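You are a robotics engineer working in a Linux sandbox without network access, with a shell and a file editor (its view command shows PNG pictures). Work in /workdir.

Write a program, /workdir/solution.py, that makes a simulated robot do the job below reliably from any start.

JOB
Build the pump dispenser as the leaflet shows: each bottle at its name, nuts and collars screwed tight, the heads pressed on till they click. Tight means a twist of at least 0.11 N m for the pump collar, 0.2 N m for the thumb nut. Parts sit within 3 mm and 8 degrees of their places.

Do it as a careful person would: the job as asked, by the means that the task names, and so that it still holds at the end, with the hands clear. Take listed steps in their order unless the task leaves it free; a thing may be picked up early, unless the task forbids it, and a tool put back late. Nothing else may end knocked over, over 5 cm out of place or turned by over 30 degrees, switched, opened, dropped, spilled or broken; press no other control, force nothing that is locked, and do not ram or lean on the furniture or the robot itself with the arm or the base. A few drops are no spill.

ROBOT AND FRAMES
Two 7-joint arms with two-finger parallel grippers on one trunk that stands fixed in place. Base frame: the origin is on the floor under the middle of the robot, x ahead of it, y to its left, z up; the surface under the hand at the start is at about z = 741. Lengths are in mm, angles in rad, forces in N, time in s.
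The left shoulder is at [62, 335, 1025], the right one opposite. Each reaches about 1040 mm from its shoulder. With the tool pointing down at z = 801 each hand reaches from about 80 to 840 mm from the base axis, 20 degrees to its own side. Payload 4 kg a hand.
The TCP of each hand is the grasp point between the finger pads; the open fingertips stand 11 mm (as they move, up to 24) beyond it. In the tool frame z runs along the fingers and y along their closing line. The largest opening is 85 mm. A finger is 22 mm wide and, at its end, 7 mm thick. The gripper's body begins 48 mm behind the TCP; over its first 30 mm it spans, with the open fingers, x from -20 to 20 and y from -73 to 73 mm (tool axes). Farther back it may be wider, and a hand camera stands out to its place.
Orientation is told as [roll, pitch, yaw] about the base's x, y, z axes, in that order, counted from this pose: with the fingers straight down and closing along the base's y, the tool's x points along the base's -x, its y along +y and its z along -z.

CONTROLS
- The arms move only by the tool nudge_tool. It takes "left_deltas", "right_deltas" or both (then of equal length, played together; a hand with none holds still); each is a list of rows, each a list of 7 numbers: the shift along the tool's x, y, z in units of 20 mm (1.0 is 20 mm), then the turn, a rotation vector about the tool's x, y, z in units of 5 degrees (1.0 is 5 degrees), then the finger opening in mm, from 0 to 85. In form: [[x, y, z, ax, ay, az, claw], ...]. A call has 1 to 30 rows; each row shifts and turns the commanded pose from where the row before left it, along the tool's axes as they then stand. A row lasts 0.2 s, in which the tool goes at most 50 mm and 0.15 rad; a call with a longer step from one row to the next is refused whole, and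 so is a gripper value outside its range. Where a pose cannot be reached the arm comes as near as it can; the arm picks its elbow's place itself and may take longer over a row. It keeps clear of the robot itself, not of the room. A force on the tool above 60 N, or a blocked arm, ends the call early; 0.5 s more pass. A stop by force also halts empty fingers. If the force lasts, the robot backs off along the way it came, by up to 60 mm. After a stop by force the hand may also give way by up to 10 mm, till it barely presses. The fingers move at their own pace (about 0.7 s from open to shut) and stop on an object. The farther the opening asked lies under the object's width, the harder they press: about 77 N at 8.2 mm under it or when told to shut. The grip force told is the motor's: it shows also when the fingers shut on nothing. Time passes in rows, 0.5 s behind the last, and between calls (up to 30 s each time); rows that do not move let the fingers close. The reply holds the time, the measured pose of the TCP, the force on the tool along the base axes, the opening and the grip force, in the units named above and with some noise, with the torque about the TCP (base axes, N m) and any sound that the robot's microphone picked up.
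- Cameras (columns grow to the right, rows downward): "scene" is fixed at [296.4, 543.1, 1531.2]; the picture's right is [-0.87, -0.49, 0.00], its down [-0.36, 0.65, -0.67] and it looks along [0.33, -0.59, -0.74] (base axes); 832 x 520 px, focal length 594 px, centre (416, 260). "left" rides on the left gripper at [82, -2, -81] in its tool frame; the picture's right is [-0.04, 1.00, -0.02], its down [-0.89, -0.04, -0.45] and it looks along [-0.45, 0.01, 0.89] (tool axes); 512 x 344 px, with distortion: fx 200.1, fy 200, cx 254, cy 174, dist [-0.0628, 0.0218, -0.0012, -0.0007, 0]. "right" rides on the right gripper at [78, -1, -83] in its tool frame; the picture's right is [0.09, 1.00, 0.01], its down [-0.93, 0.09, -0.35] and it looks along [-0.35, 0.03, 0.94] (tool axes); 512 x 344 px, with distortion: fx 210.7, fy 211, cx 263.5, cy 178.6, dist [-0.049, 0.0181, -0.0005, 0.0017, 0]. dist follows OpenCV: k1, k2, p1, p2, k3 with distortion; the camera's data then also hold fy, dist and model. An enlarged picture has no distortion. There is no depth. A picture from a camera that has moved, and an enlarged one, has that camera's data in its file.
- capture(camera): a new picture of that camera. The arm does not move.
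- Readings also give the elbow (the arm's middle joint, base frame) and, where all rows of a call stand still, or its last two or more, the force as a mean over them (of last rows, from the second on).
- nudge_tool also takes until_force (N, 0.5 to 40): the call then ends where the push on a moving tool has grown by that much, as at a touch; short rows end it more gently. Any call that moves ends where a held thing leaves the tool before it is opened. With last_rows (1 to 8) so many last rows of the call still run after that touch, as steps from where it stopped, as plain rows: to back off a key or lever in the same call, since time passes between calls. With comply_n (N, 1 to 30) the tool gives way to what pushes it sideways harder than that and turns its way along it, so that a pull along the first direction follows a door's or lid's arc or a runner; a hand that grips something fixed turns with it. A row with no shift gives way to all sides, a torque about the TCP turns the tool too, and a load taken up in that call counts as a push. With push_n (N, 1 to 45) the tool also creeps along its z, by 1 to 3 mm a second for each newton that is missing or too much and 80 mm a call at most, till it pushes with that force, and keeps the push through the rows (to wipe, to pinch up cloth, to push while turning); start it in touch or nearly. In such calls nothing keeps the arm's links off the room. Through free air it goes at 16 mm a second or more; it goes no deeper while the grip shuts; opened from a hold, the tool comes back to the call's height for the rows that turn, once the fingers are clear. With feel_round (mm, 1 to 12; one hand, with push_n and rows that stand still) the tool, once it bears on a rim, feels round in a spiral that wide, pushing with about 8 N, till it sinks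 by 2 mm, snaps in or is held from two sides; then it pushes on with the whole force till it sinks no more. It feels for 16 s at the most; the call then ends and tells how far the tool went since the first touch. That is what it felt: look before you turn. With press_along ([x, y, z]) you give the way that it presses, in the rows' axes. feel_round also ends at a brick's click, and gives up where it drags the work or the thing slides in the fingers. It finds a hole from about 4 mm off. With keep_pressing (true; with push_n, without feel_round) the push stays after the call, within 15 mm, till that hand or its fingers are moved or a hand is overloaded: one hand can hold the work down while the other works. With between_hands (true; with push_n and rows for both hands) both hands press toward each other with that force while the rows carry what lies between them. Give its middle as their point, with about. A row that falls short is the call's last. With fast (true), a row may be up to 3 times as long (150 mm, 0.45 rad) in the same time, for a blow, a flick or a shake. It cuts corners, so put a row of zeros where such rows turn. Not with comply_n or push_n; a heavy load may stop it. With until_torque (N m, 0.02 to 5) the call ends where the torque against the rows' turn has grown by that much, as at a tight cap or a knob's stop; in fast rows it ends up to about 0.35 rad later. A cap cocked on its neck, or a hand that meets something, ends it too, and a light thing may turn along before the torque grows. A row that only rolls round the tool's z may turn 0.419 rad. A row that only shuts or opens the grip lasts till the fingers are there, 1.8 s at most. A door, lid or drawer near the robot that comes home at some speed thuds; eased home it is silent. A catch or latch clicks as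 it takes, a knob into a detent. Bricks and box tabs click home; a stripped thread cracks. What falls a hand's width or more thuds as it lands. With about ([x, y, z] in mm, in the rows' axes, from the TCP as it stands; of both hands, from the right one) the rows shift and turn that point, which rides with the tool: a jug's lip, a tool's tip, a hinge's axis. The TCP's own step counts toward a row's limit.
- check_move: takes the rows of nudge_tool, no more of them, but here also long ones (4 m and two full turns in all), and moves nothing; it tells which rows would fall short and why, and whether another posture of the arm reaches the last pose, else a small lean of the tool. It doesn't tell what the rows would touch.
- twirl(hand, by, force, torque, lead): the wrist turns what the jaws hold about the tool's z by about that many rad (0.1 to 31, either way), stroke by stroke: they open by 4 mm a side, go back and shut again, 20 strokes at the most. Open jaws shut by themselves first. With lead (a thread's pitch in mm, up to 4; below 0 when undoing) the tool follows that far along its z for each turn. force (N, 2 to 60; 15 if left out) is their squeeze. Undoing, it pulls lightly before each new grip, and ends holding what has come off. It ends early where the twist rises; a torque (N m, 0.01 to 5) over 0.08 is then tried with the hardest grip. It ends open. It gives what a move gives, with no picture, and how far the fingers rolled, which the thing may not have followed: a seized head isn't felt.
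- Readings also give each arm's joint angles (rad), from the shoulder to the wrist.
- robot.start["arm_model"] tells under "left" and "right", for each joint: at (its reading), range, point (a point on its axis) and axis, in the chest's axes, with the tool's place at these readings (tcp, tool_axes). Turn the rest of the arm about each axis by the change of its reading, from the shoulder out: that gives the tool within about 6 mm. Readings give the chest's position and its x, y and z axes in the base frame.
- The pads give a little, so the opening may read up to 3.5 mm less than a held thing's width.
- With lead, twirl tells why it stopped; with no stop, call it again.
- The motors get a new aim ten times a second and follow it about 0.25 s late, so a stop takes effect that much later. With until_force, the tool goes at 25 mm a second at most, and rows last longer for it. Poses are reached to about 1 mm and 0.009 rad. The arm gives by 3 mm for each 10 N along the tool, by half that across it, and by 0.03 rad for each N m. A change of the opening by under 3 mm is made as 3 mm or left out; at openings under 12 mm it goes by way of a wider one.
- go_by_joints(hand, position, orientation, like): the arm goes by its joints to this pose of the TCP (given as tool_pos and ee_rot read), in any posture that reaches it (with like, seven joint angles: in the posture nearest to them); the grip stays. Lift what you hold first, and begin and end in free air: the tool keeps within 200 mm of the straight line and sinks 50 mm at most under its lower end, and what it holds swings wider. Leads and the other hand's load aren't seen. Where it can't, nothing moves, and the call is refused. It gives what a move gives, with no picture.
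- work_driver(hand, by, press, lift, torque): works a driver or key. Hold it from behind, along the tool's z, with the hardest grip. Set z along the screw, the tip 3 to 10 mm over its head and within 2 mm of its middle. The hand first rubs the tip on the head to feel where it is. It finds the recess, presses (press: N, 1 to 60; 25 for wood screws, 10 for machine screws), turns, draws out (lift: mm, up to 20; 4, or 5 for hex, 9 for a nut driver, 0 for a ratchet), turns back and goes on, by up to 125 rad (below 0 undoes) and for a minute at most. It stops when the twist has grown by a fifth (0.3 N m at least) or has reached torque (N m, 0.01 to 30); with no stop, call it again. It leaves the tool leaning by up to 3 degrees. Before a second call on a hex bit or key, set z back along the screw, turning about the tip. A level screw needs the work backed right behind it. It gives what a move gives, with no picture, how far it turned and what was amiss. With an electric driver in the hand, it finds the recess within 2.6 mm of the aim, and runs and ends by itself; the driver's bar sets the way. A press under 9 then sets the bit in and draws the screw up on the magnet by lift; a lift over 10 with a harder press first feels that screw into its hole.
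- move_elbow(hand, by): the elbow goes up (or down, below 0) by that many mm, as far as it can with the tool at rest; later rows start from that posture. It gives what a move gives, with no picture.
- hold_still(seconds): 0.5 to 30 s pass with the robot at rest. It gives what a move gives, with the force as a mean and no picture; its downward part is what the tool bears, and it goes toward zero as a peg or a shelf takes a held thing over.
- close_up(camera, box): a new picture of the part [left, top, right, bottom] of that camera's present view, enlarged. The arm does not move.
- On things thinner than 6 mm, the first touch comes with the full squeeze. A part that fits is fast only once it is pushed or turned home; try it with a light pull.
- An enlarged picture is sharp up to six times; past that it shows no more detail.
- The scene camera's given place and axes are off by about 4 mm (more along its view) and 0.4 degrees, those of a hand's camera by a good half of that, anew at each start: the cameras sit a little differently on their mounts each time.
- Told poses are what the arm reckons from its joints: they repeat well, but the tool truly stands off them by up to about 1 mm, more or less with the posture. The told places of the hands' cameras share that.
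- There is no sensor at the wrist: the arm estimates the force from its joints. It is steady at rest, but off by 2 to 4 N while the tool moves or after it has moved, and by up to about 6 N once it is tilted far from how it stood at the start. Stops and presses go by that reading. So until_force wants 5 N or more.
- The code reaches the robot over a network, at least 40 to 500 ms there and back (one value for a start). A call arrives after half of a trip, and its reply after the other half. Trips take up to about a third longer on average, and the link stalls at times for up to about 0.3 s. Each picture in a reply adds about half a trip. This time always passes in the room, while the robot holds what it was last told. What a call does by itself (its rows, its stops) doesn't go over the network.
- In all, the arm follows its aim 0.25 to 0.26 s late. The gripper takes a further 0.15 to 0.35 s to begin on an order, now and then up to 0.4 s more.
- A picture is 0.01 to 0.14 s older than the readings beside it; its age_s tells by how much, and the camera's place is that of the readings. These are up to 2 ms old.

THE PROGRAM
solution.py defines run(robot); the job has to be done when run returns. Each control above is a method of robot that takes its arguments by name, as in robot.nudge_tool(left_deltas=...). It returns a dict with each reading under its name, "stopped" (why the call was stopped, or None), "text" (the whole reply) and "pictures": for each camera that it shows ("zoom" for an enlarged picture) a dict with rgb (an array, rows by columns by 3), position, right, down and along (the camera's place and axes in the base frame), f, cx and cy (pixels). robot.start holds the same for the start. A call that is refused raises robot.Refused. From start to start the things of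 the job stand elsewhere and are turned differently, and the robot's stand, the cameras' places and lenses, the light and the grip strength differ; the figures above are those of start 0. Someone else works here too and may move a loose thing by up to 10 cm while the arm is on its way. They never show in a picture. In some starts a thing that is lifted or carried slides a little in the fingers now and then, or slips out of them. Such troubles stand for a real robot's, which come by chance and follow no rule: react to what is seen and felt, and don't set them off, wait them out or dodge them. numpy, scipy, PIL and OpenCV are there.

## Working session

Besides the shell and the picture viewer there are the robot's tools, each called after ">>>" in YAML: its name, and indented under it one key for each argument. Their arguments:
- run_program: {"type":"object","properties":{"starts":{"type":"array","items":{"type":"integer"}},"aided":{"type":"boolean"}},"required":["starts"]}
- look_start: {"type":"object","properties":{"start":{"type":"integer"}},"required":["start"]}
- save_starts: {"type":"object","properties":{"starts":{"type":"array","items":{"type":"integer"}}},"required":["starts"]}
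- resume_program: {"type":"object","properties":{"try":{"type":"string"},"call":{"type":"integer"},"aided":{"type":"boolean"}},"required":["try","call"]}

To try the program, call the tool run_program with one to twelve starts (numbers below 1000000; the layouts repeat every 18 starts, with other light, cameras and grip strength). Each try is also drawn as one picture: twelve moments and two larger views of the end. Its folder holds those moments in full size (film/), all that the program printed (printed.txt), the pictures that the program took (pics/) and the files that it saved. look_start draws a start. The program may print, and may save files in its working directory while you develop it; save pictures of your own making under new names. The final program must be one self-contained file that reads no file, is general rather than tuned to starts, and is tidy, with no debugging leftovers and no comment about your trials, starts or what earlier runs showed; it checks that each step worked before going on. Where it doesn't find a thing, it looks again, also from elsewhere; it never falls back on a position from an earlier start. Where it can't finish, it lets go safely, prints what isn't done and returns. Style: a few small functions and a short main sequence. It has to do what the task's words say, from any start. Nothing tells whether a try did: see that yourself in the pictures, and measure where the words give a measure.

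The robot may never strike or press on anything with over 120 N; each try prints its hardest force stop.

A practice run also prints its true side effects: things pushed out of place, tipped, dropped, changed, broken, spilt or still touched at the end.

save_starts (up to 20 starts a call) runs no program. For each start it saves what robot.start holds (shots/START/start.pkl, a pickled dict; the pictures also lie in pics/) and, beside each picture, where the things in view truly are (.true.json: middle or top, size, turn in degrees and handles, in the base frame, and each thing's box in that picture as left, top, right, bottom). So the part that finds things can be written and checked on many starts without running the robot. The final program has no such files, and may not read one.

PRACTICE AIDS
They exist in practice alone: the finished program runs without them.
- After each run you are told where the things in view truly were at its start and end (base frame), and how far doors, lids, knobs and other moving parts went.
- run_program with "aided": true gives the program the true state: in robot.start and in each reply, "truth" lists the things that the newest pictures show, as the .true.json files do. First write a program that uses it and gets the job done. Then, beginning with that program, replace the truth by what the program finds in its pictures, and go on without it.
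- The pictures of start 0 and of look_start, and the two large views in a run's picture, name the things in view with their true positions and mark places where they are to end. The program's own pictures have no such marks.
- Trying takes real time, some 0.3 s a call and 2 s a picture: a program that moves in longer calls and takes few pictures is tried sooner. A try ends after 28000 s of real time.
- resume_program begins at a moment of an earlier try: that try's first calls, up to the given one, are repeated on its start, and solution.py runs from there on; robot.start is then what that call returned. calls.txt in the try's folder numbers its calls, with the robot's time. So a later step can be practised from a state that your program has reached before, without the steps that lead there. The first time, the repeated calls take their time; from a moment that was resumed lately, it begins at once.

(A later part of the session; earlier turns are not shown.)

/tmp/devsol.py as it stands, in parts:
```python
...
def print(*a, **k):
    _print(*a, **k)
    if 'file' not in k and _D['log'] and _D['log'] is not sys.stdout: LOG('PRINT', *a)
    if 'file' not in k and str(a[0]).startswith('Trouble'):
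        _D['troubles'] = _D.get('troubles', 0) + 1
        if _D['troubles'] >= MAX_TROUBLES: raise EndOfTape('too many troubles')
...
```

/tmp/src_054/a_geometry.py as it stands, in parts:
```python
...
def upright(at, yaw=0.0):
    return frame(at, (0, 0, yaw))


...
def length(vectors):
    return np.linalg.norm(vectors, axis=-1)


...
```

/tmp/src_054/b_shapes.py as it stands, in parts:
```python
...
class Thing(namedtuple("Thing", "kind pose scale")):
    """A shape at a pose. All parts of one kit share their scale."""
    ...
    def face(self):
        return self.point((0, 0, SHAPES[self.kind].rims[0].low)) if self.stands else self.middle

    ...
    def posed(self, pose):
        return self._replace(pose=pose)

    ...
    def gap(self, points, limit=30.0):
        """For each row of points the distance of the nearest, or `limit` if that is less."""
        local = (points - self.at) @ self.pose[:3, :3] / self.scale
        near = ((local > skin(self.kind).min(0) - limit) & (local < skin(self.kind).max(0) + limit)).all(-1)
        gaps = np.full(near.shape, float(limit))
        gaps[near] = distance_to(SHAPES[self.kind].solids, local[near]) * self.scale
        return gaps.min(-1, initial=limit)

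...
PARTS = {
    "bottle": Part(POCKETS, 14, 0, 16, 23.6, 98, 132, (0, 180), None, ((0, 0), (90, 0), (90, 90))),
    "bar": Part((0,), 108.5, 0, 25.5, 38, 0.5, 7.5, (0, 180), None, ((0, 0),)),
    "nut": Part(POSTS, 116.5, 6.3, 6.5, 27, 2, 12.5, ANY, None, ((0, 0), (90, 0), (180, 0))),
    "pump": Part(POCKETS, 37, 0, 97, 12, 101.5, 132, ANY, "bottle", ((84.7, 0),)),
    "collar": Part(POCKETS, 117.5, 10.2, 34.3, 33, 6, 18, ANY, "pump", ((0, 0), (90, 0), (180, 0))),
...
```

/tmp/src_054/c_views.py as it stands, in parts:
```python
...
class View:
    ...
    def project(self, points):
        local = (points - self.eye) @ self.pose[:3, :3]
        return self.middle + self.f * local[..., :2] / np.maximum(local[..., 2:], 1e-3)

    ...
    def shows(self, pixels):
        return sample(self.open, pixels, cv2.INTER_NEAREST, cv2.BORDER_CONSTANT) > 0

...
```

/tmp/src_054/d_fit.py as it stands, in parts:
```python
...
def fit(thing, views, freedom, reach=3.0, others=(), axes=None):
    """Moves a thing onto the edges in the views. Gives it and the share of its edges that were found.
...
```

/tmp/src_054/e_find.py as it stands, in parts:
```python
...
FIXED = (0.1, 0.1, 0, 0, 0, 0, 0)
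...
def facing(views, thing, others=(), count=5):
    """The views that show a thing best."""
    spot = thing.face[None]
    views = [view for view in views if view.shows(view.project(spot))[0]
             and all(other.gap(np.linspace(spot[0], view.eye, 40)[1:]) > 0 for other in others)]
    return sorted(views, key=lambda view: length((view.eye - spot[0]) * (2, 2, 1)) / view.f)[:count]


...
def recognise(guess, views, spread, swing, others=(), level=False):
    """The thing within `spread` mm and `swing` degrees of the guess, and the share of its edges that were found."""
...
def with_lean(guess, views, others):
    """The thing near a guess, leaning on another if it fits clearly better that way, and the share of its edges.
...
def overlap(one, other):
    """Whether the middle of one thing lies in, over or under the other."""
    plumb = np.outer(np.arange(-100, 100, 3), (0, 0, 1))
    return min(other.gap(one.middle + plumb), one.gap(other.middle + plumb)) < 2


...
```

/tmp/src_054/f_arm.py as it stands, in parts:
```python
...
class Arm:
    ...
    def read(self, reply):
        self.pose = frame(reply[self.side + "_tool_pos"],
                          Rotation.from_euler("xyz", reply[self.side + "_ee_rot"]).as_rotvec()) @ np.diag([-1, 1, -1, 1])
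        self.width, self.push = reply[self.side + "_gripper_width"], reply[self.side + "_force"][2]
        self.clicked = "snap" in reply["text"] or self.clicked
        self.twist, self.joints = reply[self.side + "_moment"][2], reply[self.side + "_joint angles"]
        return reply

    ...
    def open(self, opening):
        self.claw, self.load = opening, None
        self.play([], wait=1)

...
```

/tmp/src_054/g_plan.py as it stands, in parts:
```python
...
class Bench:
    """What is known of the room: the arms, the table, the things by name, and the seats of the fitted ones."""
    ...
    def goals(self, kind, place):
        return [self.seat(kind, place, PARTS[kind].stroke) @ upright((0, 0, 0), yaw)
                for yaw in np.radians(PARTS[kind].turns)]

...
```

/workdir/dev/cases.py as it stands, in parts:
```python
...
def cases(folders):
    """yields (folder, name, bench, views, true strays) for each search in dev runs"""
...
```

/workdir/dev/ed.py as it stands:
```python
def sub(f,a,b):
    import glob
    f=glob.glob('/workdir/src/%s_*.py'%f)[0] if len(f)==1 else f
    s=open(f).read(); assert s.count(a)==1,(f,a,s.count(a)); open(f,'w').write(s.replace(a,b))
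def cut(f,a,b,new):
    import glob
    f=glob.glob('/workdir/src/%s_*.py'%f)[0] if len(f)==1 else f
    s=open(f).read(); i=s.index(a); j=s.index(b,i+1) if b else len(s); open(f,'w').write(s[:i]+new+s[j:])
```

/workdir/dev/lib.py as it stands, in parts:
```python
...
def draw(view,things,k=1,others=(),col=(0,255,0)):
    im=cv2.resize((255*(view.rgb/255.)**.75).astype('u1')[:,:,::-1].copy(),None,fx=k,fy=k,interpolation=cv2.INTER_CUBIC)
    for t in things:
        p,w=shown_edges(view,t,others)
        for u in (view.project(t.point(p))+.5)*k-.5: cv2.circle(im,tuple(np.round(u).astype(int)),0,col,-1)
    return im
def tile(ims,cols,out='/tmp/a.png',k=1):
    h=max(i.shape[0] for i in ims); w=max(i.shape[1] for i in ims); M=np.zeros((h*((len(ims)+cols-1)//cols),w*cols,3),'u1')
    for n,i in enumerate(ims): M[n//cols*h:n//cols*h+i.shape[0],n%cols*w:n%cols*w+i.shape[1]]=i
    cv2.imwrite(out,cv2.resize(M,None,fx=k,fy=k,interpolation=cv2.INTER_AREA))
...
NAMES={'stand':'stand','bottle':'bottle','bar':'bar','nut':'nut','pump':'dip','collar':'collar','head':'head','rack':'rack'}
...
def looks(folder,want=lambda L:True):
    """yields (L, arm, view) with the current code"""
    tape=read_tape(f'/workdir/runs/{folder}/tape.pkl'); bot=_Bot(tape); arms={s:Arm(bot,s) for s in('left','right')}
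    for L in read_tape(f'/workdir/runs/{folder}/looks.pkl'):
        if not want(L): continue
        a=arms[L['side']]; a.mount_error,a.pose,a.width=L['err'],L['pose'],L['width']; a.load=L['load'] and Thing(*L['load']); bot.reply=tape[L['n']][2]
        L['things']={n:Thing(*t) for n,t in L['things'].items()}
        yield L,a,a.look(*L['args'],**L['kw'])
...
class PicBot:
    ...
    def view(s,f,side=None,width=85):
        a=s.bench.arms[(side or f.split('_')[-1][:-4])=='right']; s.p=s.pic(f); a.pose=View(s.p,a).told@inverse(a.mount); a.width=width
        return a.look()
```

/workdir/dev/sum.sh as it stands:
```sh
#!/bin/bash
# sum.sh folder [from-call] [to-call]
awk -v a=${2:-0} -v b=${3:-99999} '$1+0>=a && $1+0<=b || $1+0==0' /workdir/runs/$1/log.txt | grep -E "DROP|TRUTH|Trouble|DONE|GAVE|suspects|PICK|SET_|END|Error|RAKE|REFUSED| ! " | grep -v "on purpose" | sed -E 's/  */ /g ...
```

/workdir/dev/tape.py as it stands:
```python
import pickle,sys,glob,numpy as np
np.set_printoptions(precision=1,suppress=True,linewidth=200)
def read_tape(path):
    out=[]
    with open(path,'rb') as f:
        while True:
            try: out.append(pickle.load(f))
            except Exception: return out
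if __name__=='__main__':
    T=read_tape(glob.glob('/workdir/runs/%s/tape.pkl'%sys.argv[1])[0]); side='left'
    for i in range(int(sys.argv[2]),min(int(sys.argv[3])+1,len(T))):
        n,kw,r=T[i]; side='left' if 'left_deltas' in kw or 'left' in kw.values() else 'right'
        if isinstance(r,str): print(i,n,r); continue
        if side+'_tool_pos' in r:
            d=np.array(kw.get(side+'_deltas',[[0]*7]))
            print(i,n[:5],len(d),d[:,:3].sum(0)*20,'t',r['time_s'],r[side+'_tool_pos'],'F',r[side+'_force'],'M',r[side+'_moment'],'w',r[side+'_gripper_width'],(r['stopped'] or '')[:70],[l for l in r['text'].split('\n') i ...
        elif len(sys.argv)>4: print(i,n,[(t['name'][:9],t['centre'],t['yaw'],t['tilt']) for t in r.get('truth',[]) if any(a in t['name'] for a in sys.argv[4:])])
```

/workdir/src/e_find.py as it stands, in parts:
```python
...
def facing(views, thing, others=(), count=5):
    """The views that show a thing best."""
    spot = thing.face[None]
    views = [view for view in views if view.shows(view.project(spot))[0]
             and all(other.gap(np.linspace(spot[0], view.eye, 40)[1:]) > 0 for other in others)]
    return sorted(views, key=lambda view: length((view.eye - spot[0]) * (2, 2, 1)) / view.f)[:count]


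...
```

View /tmp/a.png

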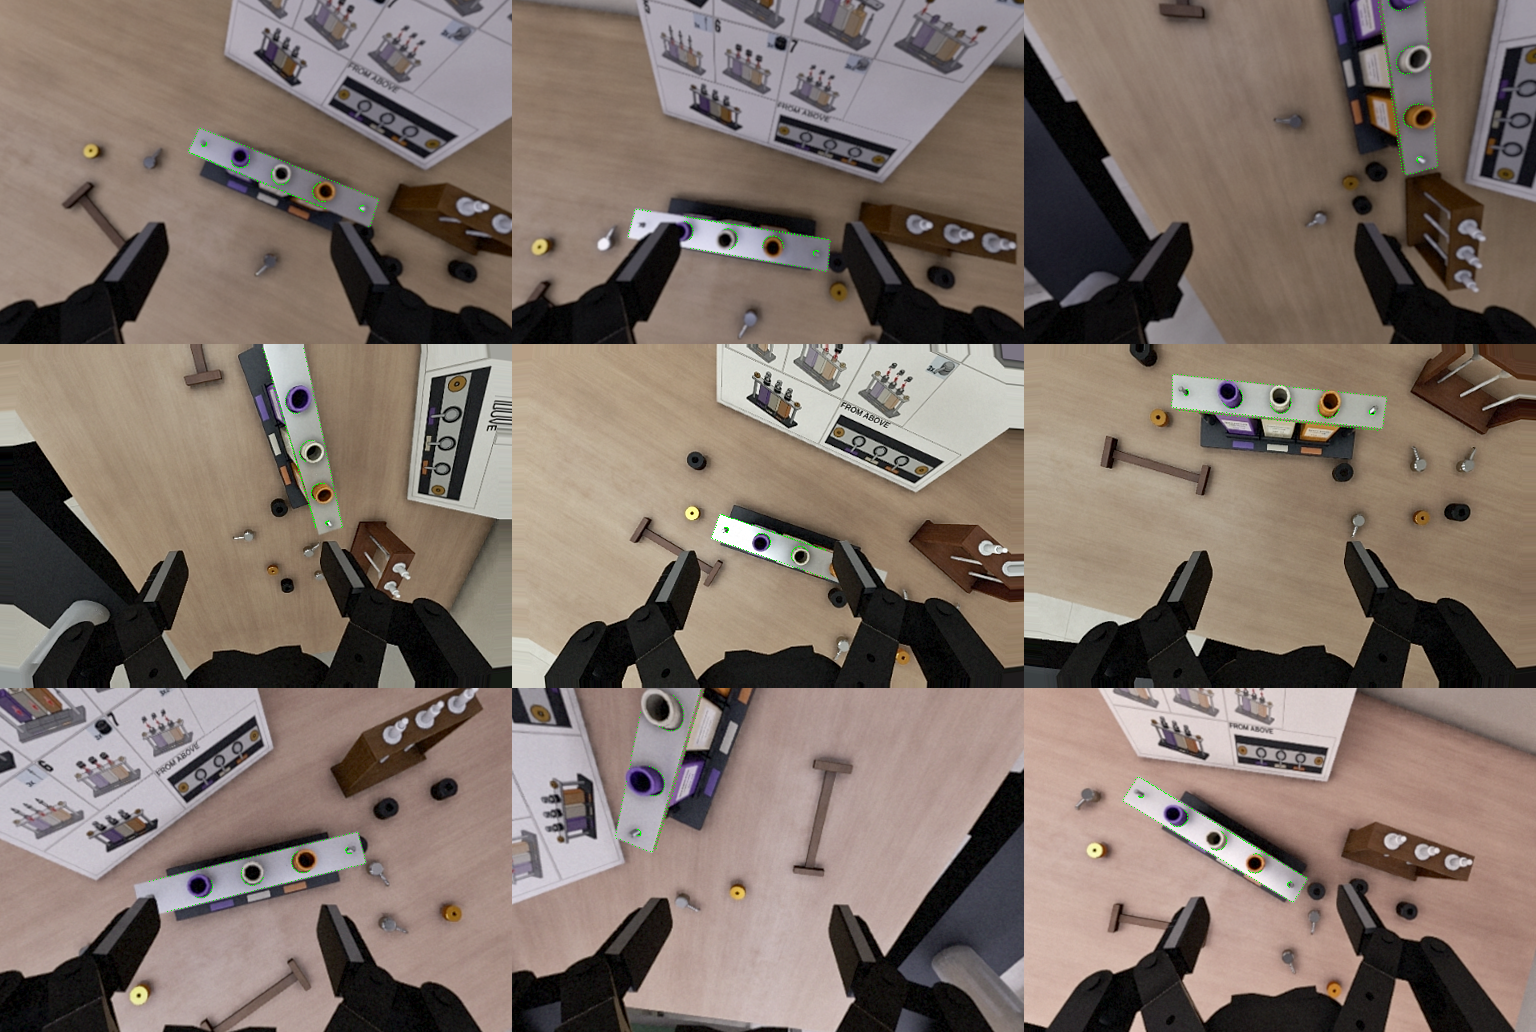

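```bash
cd /workdir && python3 - <<'E'
exec(open('dev/ed.py').read())
sub('e','''    spot = thing.face[None]
    views = [view for view in views if view.shows(view.project(spot))[0]
''','''    spot = thing.face[None]
    others = [other for other in others if other.gap(spot) > 0]
    views = [view for view in views if view.shows(view.project(spot))[0]
''')
E
dev/sum.sh 054_start1022 | grep -v -E "PICK|DONE bottle" | cut -c1-170 | head -80
```

```text
0 ! UNFOLD left [0.391, 0.651, -0.34, 0.874, 0.206, 1.642, 2.492]
21 ! UNFOLD right [0.152, 0.195, 0.695, 1.731, -0.133, 1.265, 0.578]
52 SET_DOWN right
132 ! nudge_tool stopped in row 2 (left hand): it sank and bears again, or is held from two sides; the commanded pose is now the measured one []
167 DROP carry 0/10 bar@[557 31 812] y90 l0.2
175 TRUTH locking bar [562, 78, 746] yaw -84 tilt 3
219 suspects 72s bar@[562 79 744] y96 l3.4 0.75 | bar@[562 79 744] y96 l3.4 0.74 
242 DONE bar 1
260 DROP seat 3/3 nut@[626 7.7 861] y-18 l0.5
267 TRUTH thumb nut [627, 6.0, 855] yaw -131 tilt 25
271 ! UNFOLD left [-1.131, 0.288, -0.909, 1.696, 0.232, 1.274, 0.168]
306 suspects 65s nut@[628 6.4 849] y-75 l24 0.50 | nut@[628 6.4 849] y7.3 l24 0.50 
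312 suspects 20s nut@[628 6.6 848] y-89 l24 0.61 | nut@[566 58. 751] y-6.4 l96 0.24 
344 ! nudge_tool stopped in row 2 (left hand): it sank and bears again, or is held from two sides; the commanded pose is now the measured one []
393 DONE nut 1
455 DONE nut 2
473 DROP seat 3/3 pump@[634 -48. 864] y11 l1.2
481 TRUTH pump [639, -47, 825] yaw -129 tilt 0
516 suspects 28s pump@[638 -45 766] y-78 l0.0 0.30 | pump@[591 -29 744] y102 l85 0.18 
522 suspects 24s pump@[589 24 769] y-6.8 l86 0.41 | pump@[587 26 757] y-6.2 l89 0.41 
529 suspects 22s pump@[638 -45 766] y-78 l0.0 0.44 | pump@[558 84 740] y-95 l86 0.31 
537 suspects 25s pump@[639 -46 766] y-78 l0.0 0.37 | pump@[ 644. -111 759] y-68 l8.5 0.25 
544 suspects 20s pump@[ 702 -160 753] y-83 l85 0.26 | pump@[ 669 -170 760] y-79 l11 0.19 
547 suspects 12s
547 Trouble not to be seen: pump 1
584 suspects 34s pump@[639 -46 766] y-78 l0.0 0.32 | pump@[596 -32 747] y103 l86 0.25 
591 suspects 24s pump@[586 22 754] y-7.1 l87 0.32 | pump@[677 -86 846] y-80 l81 0.28 
599 suspects 24s pump@[593 28 745] y-7.5 l86 0.39 | pump@[638 -46 766] y-78 l0.0 0.36 
606 suspects 23s pump@[673 -4.5 752] y99 l77 0.31 | pump@[646 -59 776] y-87 l7.1 0.35 
611 suspects 13s pump@[870 601 742] y-98 l84 0.21 | pump@[873 620 741. ] y-95 l84 0.21 
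618 suspects 21s pump@[685. -74 763] y101 l90 0.36 | pump@[694 -91 751] y92 l86 0.26 
618 Trouble not to be seen: pump 1
618 GAVE UP pump 1
628 ! nudge_tool None ['heard: thud']
628 DROP carry 12/17 pump@[ 622 -115 896] y-48 l0.2
636 TRUTH pump [630, -131, 809] yaw -89 tilt 1
678 suspects 13s pump@[266 -4.4 742] y-96 l87 0.29 | pump@[279. 105 739] y-105 l85 0.17 
678 suspects 29s pump@[639 -45 766] y-78 l0.0 0.29 | pump@[848 570 738] y-6.4 l85 0.27 
686 suspects 32s pump@[638 -45 766] y-78 l0.0 0.36 | pump@[609 -40 843] y102 l87 0.29 
692 suspects 13s pump@[905 608 736] y-98 l83 0.20 | pump@[911 611 740] y-107 l86 0.18 
699 suspects 24s pump@[ 661. -106 758] y-70 l8.1 0.24 | pump@[ 654 -168 765] y-80 l9.9 0.21 
705 suspects 24s pump@[639. -46 766] y-78 l0.0 0.31 | pump@[601 -76 745] y-81 l87 0.23 
712 suspects 13s pump@[283 106. 740] y-98 l88 0.26 | pump@[266 -3.6 742] y-97 l87 0.17 
712 suspects 29s pump@[639 -45 766] y-78 l0.0 0.29 | pump@[848 570 738] y-6.4 l85 0.27 
720 suspects 32s pump@[638 -46. 766] y-78 l0.0 0.35 | pump@[676 -42 766] y-88 l83 0.23 
726 suspects 13s pump@[902 601 738] y-96 l85 0.19 | pump@[902 601 738] y-96 l85 0.19 
733 suspects 22s pump@[ 663 -101. 759] y-72 l9.0 0.25 | pump@[ 679 -156 761] y-86 l11 0.22 
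739 suspects 24s pump@[638 -46 766] y-78 l0.0 0.37 | pump@[601 -76 746] y-81 l87 0.22 
739 Trouble not to be seen: pump 1, pump 2
777 suspects 27s pump@[639. -45 766] y-78 l0.0 0.28 | pump@[591 -30 746. ] y102 l83 0.15 
783 suspects 23s pump@[638 -45 766] y-78 l0.0 0.31 | pump@[677 -6.6 747] y93 l87 0.25 
790 suspects 24s pump@[670 -25 760] y-79 l91 0.37 | pump@[638 -45 766] y-78 l0.0 0.44 
797 suspects 25s pump@[638 -45 766] y-78 l0.0 0.34 | pump@[ 677 -168 762. ] y-70 l13 0.23 
798 ! UNFOLD right [0.372, 0.239, 0.991, 1.742, -0.208, 1.274, 0.675]
804 suspects 12s pump@[898 611. 743] y-96 l84 0.24 | pump@[895 596 744] y-96 l83 0.20 
810 suspects 13s pump@[898 612 741] y-97 l84 0.23 | pump@[896 598 741] y-96 l86 0.18 
810 suspects 29s pump@[639. -45 766] y-78 l0.0 0.28 | pump@[ 792 -417 743] y-18 l0.0 0.18 
817 suspects 23s pump@[598 24 764. ] y-5.6 l85 0.32 | pump@[638 -45 766] y-78 l0.0 0.34 
823 suspects 12s
830 suspects 20s pump@[638 -46 766] y-78 l0.0 0.45 | pump@[653 -23 852] y102 l86 0.26 
837 suspects 23s pump@[639. -45 766] y-78 l0.0 0.34 | pump@[691 -76 740] y92 l81 0.27 
842 suspects 11s pump@[901 617 740] y-97 l87 0.22 | pump@[907 611 740] y-107 l84 0.20 
842 Trouble not to be seen: pump 1, pump 2
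842 GAVE UP pump 2
843 ! UNFOLD left [0.305, 0.225, 0.904, 1.737, -0.187, 1.271, 0.644]
854 DROP lift 7/11 pump@[ 717 -498 839] y-121 l0.0
904 suspects 12s pump@[303 220 742] y-100 l89 0.22 | pump@[304 265 740] y83 l92 0.18 
904 suspects 31s pump@[ 716 -498 743] y-121 l0.0 0.65 | pump@[638 -45 766] y-78 l0.0 0.29 
911 suspects 19s pump@[ 716 -498 743] y-121 l0.0 0.54 | pump@[ 779 -560 744] y-44 l90 0.40 
918 suspects 12s pump@[303 225 741] y-97 l84 0.25 | pump@[306 279 743] y-106 l84 0.27 
918 suspects 30s pump@[638 -45 766] y-78 l0.0 0.29 | pump@[ 791 -402 733] y-10 l9.8 0.26 
925 suspects 22s pump@[638 -46. 766] y-78 l0.0 0.46 | pump@[600. -77 752] y-86 l83 0.23 
931 suspects 22s pump@[638 -45 766] y-78 l0.0 0.56 | pump@[589 25 762] y-8.4 l84 0.30 
937 suspects 26s pump@[ 690 -112 752] y111 l86 0.27 | pump@[ 641 -105 760] y-71 l6.8 0.22 
944 suspects 12s pump@[305 279 741] y-106 l85 0.25 | pump@[300 197 745. ] y-95 l80 0.08 
944 suspects 28s pump@[590 -29. 756] y102 l86 0.22 | pump@[594 -33 746] y106 l90 0.17 
951 suspects 23s pump@[590 27 743] y-6.9 l88 0.39 | pump@[577 84 741] y-94 l83 0.28 
957 suspects 24s pump@[ 693 -104 750. ] y99 l79 0.33 | pump@[ 697 -110 763] y92 l79 0.23 
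962 suspects 12s
966 suspects 12s
```

```bash
cd /workdir && for s in 1020 1001; do echo == $s; dev/sum.sh 054_start$s | grep -v -E "PICK|DONE bottle" | cut -c1-130 | head -70; done
```

```text
== 1020
0 ! UNFOLD left [-0.365, 0.482, -0.848, 1.595, 0.377, 1.236, 2.588]
21 ! UNFOLD right [-0.81, 0.201, -0.473, 1.712, 0.096, 1.244, 0.311]
72 DROP seat 3/3 bottle@[704 112 769] y-109 l1.0
79 TRUTH shampoo bottle [703, 112, 804] yaw -110 tilt 0
118 suspects 27s bottle@[ 272 -148. 753] y93 l93 0.16 | bottle@[ 277 -185 758] y-87 l87 0.15 
118 suspects 162s bottle@[702 112 746] y-111 l0.0 0.51 | bottle@[702 112 746] y-111 l0.0 0.50 
125 suspects 88s bottle@[702 112 746] y-109 l0.0 0.60 | bottle@[702 112 746] y70 l0.0 0.60 
198 DROP carry 0/8 bar@[537 169. 822] y63 l3.7
206 TRUTH locking bar [531, 193, 745] yaw 67 tilt 4
249 suspects 40s bar@[530 192. 743] y67 l4.0 0.72 | bar@[530 192. 743] y67 l4.0 0.71 
271 DONE bar 1
326 DONE nut 1
340 ! nudge_tool None ['heard: thud']
340 DROP seat 3/3 nut@[643 -50 866] y-5.4 l1.7
348 TRUTH thumb nut [427, -44, 743] yaw -166 tilt 90
390 suspects 8s nut@[428 -44 745] y-75 l89 0.59 | nut@[429 -48 745] y103 l90 0.47 
398 SET_DOWN left
466 DONE nut 2
488 DONE pump 1
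497 DROP lift 5/12 pump@[ 847 -180 818] y-35 l0.1
542 suspects 17s
548 suspects 13s pump@[ 248 -108 741. ] y-88 l84 0.17 |
548 suspects 49s pump@[ 846 -180 744] y-35 l0.0 0.47 | pump@[687 57 768] y-110 l0.0 0.12 
554 suspects 15s pump@[ 847 -180 744] y-35 l0.0 0.54 |
576 DONE pump 2
585 DROP lift 6/12 pump@[ 842 -227 826] y71 l0.0
628 suspects 46s pump@[ 841 -228. 746] y70 l0.6 0.54 | pump@[702 -35 749] y-111 l82 0.19 
634 suspects 20s pump@[ 811. -258 741] y174 l85 0.58 | pump@[ 811. -258 741] y174 l85 0.54 
652 DONE pump 3
700 DONE collar 1
753 DONE collar 2
822 DONE collar 3
849 ! nudge_tool None ['heard: snap']
869 DONE head 1
871 Trouble the head 2 is not where it was
915 suspects 26s head@[ 465 -168 732] y-104 l0.0 0.44 | head@[ 465 -168 732] y-104 l0.0 0.44 
915 suspects 67s head@[ 465 -168 732] y-104 l0.0 0.43 | head@[ 465 -168 732] y-104 l0.0 0.43 
921 suspects 50s head@[700 -46 750] y159 l81 0.33 |
928 suspects 52s head@[706 -26 761] y154 l97 0.30 | head@[698 55. 878] y-167 l5.4 0.14 
953 ! nudge_tool None ['heard: snap']
972 DONE head 2
994 ! nudge_tool None ['heard: snap']
1014 DONE head 3
1017 END real 5147
== 1001
0 ! UNFOLD left [0.281, 0.367, -0.375, 1.335, 0.129, 1.464, 2.494]
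21 ! UNFOLD right [-1.031, 0.258, -0.773, 1.695, 0.187, 1.267, 0.222]
128 DROP carry 0/6 bar@[542. 99 848] y89 l0.1
135 TRUTH locking bar [529, 98, 746] yaw -81 tilt 18
177 suspects 86s bar@[528 98 738] y99 l13 0.75 | bar@[528 98 738] y99 l13 0.75 
198 DONE bar 1
263 DONE nut 1
329 DONE nut 2
341 ! nudge_tool None ['heard: thud, thud']
341 DROP carry 6/15 pump@[699 -4.4 913] y146 l0.3
349 TRUTH pump [794, -124, 744] yaw 86 tilt 85
390 suspects 24s pump@[ 793 -123 743] y-176 l85 0.66 | pump@[ 816 -122 741] y-176 l84 0.43 
390 RAKE_OUT pump 1
398 Trouble the pump 1 lay where no hand could take it
442 suspects 22s pump@[ 793 -110 743] y175 l85 0.68 | pump@[ 793 -110 743] y175 l85 0.68 
442 RAKE_OUT pump 1
447 Trouble the pump 1 lay where no hand could take it
451 TRUTH pump [780, -119, 744] yaw 84 tilt 85
492 suspects 25s pump@[ 780 -118. 743] y177 l84 0.66 | pump@[ 780 -118. 743] y177 l84 0.65 
492 RAKE_OUT pump 1
497 Trouble the pump 1 lay where no hand could take it
501 TRUTH pump [763, -128, 744] yaw -67 tilt 85
542 suspects 22s pump@[ 762 -127 745] y179 l85 0.69 | pump@[ 764 -127 743] y179 l85 0.66 
552 SET_DOWN right
584 DONE pump 1
596 ! nudge_tool None ['heard: thud']
596 DROP carry 1/15 pump@[ 761 -215 913] y168 l0.4
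639 suspects 37s pump@[ 776 -246 746] y164 l0.0 0.67 | pump@[469 94 746] y-85 l81 0.18 
645 suspects 17s pump@[ 776 -246. 746] y164 l0.0 0.67 |
665 DONE pump 2
683 ! nudge_tool None ['heard: thud']
683 DROP seat 3/3 pump@[665. -15 883] y19 l0.2
691 TRUTH pump [665, -15, 840] yaw 147 tilt 0
726 suspects 39s pump@[665 -15. 773] y-100 l0.0 0.37 | pump@[ 777 -292 746] y-16 l0.0 0.21 
732 suspects 28s pump@[665 -14 773] y-100 l0.0 0.40 | pump@[631 23 776] y75 l83 0.23 
738 suspects 30s pump@[ 744 -328 750] y145 l92 0.32 | pump@[ 741 -326 749] y146 l85 0.29 
738 Trouble not to be seen: pump 3
776 suspects 36s pump@[665. -14 773] y-100 l0.0 0.32 | pump@[ 783. -312 746] y-10 l11 0.14 
782 suspects 33s pump@[665 -15. 770] y-100 l0.0 0.49 | pump@[697 -20 865] y-99 l85 0.25 
788 suspects 27s pump@[ 745 -327 745] y158 l84 0.21 | pump@[ 775 -291 746] y-16 l0.0 0.21 
810 DONE pump 3
827 DROP seat 3/3 collar@[692 112 914] y-40 l1.2
835 TRUTH pump collar [690, 110, 882] yaw -132 tilt 0
870 suspects 34s collar@[690 110 870] y-95 l2.0 0.43 | collar@[682 47 863] y-116 l6.5 0.22 
877 suspects 18s collar@[690 110 869] y-100 l0.0 0.61 | collar@[674 140 875] y-29 l90 0.18 
926 DONE collar 1
974 DONE collar 2
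1031 DONE collar 3
1050 ! nudge_tool None ['heard: thud']
1050 DROP seat 3/3 head@[697 109 913] y-103 l1.4
1057 TRUTH pump head [482, 226, 750] yaw 100 tilt 87
1092 suspects 85s head@[477. 238 740] y-62 l0.0 0.30 | head@[696 124 903] y-95 l0.0 0.12 
1100 suspects 44s head@[476 237 745] y-155 l86 0.53 | head@[476 237 745] y-155 l86 0.50 
1100 RAKE_OUT head 1
1105 Trouble the head 1 lay where no hand could take it
1108 TRUTH pump head [437, 243, 744] yaw 114 tilt 180
1151 suspects 40s head@[449 248 742] y114 l180 0.49 | head@[449 249 742] y115 l180 0.48 
1151 suspects 61s head@[449 248 742] y109 l180 0.50 | head@[449 248 742] y109 l180 0.49 
1159 suspects 59s head@[651. -88 859] y-100 l89 0.40 | head@[655 -94 778] y-127 l85 -0.02 
1165 suspects 48s head@[753. 102 764] y-14 l92 0.29 | head@[701 100 912] y-85 l2.1 0.17 
1176 SET_DOWN right
1195 SET_DOWN left
1228 ! nudge_tool None ['heard: snap']
1248 DONE head 1
1266 DROP seat 3/3 head@[681 54 913] y-103 l1.4
1273 TRUTH pump head [668, 56, 913] yaw -101 tilt 8
1308 suspects 66s head@[681 53 905] y-101 l6.6 0.39 | head@[607 -24 743] y167 l91 0.24 
1315 suspects 56s head@[682. 53 904] y-99 l6.9 0.49 | head@[670 -8.4 904] y110 l169 0.20 
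1323 suspects 62s head@[667 -19 917] y66 l171 0.29 |
1348 ! nudge_tool None ['heard: snap']
```

```bash
cd /workdir && cat > /tmp/c2.py <<'E'
exec(open('/workdir/dev/cases.py').read())
ims=[]
for d,name,b,views,true in cases('054_start1022'):
    if b.n<670: continue
    print(d,name,b.n,b.missing,list(b.seats))
    X=list(looks(d,lambda L:abs(L['n']-b.n)<38))
    T={t['name']+str(t['centre']):t for x in X for t in x[0]['truth']}
    for t in T.values():
        if any(k in t['name'] for k in('dip','collar','stand')): print('  ',t)
    g=Thing('nut',upright((590,-135,745)),1)
    ims+=[draw(v,[g],1) for v in facing(views,g,count=9)]
    break
tile(ims,3)
E
python3 /tmp/c2.py
```

```text
054_start1022 pump 2 671 {'pump 2'} ['bottle 1', 'bottle 2', 'bottle 3', 'bar 1', 'nut 1', 'nut 2']
   {'name': 'dispenser stand', 'centre': [651.0, -102.0, 793.0], 'size': [254.0, 80.0, 122.0], 'yaw': -79.0, 'tilt': 0, 'foot_top_z': [732.0, 854.0]}
   {'name': 'dip tube pump', 'centre': [639.0, -47.0, 825.0], 'size': [21.0, 21.0, 118.0], 'yaw': -129.0, 'tilt': 0, 'foot_top_z': [766.0, 883.0]}
   {'name': 'dip tube pump', 'centre': [630.0, -131.0, 809.0], 'size': [21.0, 21.0, 118.0], 'yaw': -89.0, 'tilt': 1, 'foot_top_z': [750.0, 868.0]}
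   {'name': 'dip tube pump', 'centre': [718.0, -499.0, 802.0], 'size': [21.0, 21.0, 118.0], 'yaw': -35.0, 'tilt': 0, 'foot_top_z': [743.0, 861.0]}
   {'name': 'pump collar', 'centre': [696.0, 170.0, 742.0], 'size': [31.0, 31.0, 20.0], 'yaw': -123.0, 'tilt': 0, 'foot_top_z': [732.0, 752.0]}
   {'name': 'pump collar', 'centre': [630.0, -373.0, 742.0], 'size': [31.0, 31.0, 20.0], 'yaw': -95.0, 'tilt': 0, 'foot_top_z': [732.0, 752.0]}
   {'name': 'pump collar', 'centre': [665.0, -463.0, 742.0], 'size': [31.0, 31.0, 20.0], 'yaw': -84.0, 'tilt': 0, 'foot_top_z': [732.0, 752.0]}
```

View /tmp/a.png

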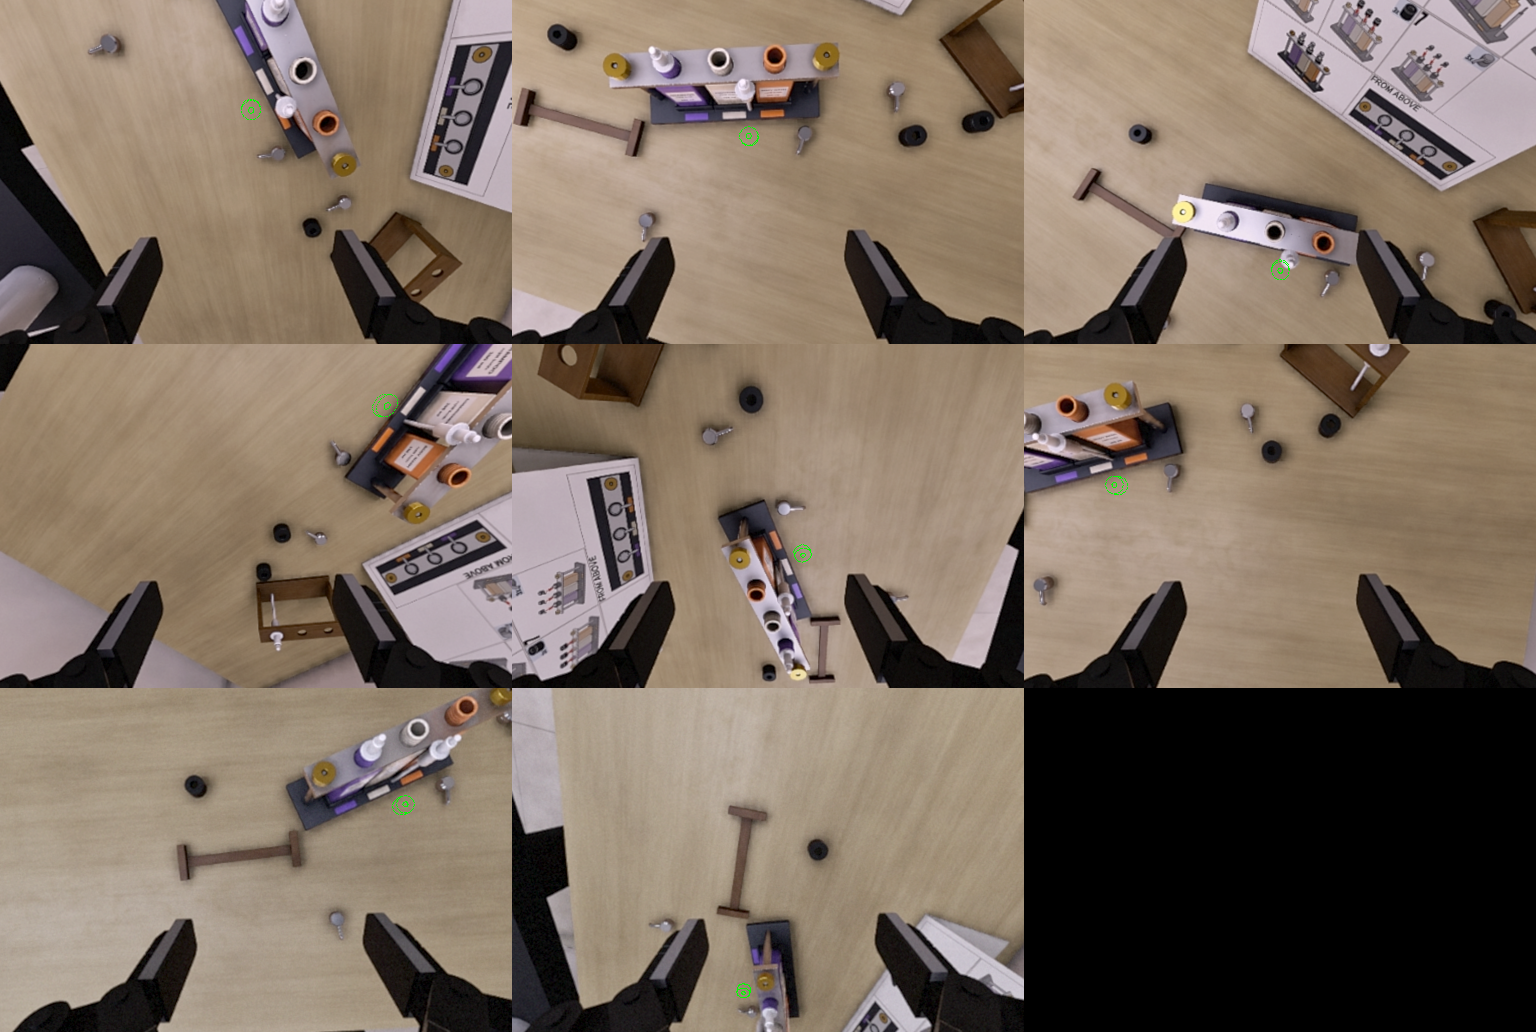

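```bash
cd /workdir && nproc && cat > /tmp/c3.py <<'E'
import sys
exec(open('/workdir/dev/cases.py').read())
for d,name,b,views,true in cases(sys.argv[1]):
    thing=b.things[name]; others=b.others(); part=PARTS[thing.kind]; out=[]
    for place in part.places:
        g=thing.posed(b.goals(thing.kind,place)[0])
        if any(overlap(g,o) for o in others if o.kind==thing.kind): continue
        T=any(NAMES[thing.kind] in t['name'] and length(g.middle-t['centre'])<14 for t in true)
        r,s=recognise(g,facing(views,g,others),14,30,others)
        w=with_lean(r,views,others) if s>.15 else (r,0)
        raw=fit(w[0],facing(views,w[0],others),FIXED,.7,others)[1]
        out.append('%s %.2f/%.2f/%.2f'%('TRUE' if T else '-',s,raw,w[1]))
    print(d[:3],d[9:],b.n,name,' | '.join(out),flush=True)
E
ls -d runs/*/looks.pkl | xargs -n1 dirname | while read d; do grep -q TRACK_DOWN $d/log.txt 2>/dev/null && basename $d; done | tail -32 > /tmp/folders; wc -l /tmp/folders; time (cat /tmp/folders | OMP_NUM_THREADS=1 timeout 550 xargs -P 4 -n1 python3 /tmp/c3.py > /tmp/c3.out 2>&1); grep TRUE /tmp/c3.out; echo; grep -v TRUE /tmp/c3.out | grep -E "0\.[3-9][0-9]/|/0\.[3-9]" | head -50; wc -l /tmp/c3.out
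```

```text
2
32 /tmp/folders

038 15 464 collar 3 - 0.21/0.30/0.18
037 15 464 collar 3 - 0.21/0.30/0.18
037 15 659 head 2 - 0.26/0.48/0.35 | - 0.19/0.19/0.12
042 56 480 collar 2 - 0.22/0.33/0.23 | - 0.18/0.20/0.13
037 15 732 head 2 - 0.31/0.41/0.24 | - 0.14/0.14/0.00
037 15 803 head 2 - 0.34/0.49/0.31 | - 0.15/0.14/0.08
046 1008 572 collar 3 - 0.19/0.36/0.20
037 15 874 head 2 - 0.36/0.48/0.31 | - 0.16/0.15/0.09
29 /tmp/c3.out
real	9m10.012s
user	10m20.771s
sys	0m8.719s
```

```bash
cd /workdir && pkill -f c3.py; grep pump /tmp/c3.out; cat > /tmp/c4.py <<'E'
import sys
exec(open('/workdir/dev/lib.py').read())
def one(d,lo,hi,name,zoom):
    X=list(looks(d,lambda L:lo<=L['n']<=hi and bool(L['args'])==zoom)); L=X[-1][0]; views=[v for _,_,v in X]; b=Bench(X[0][1].robot)
    b.things,b.missing,b.seats,b.table=L['things'],L['missing'],L['seats'],L['table']; b.scale=b.things['stand'].scale
    thing=b.things[name]; others=b.others(); out=[]; ims=[]
    for place in PARTS[thing.kind].places:
        g=thing.posed(b.goals(thing.kind,place)[0])
        if any(overlap(g,o) for o in others if o.kind==thing.kind): continue
        fv=facing(views,g,others)
        r,s=recognise(g,fv,14,30,others)
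        w=with_lean(r,views,others) if s>.15 else (r,0)
        raw=fit(w[0],fv,FIXED,.7,others)[1]
        out.append('%d %.2f/%.2f/%.2f'%(len(fv),s,raw,w[1]))
        if zoom and s>.3 and not ims: ims=[draw(v,[w[0]],1,others) for v in fv]
    print(d,lo,name,' | '.join(out),flush=True); return ims
ims=[]
for a in (('054_start1022',478,516,'pump 1',False),('054_start1022',523,529,'pump 1',True),('054_start1022',530,537,'pump 1',True),('054_start1022',592,599,'pump 1',True),('054_start1001',688,726,'pump 3',False),('054_start1001',727,732,'pump 3',True),('054_start1020',500,542,'pump 2',False),('054_start1001',345,390,'pump 1',False)): ims+=one(*a)
tile(ims,3)
E
time python3 /tmp/c4.py
```

```text
054_start1022 478 pump 1 5 0.52/0.52/0.29 | 5 0.25/0.31/0.17 | 5 0.18/0.14/0.07
054_start1022 523 pump 1 2 0.71/0.72/0.44 | 1 0.29/0.43/0.26 | 0 0.00/0.00/0.00
054_start1022 530 pump 1 3 0.61/0.61/0.37 | 3 0.25/0.40/0.25 | 2 0.29/0.43/0.24
054_start1022 592 pump 1 2 0.63/0.61/0.36 | 2 0.26/0.45/0.25 | 1 0.35/0.35/0.17
054_start1001 688 pump 3 5 0.55/0.57/0.37
054_start1001 727 pump 3 3 0.58/0.58/0.40
054_start1020 500 pump 2 5 0.23/0.25/0.13 | 5 0.21/0.21/0.11
054_start1001 345 pump 1 5 0.19/0.20/0.10 | 5 0.23/0.30/0.18 | 5 0.23/0.24/0.14
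real	0m37.493s
user	0m36.491s
sys	0m0.746s
```

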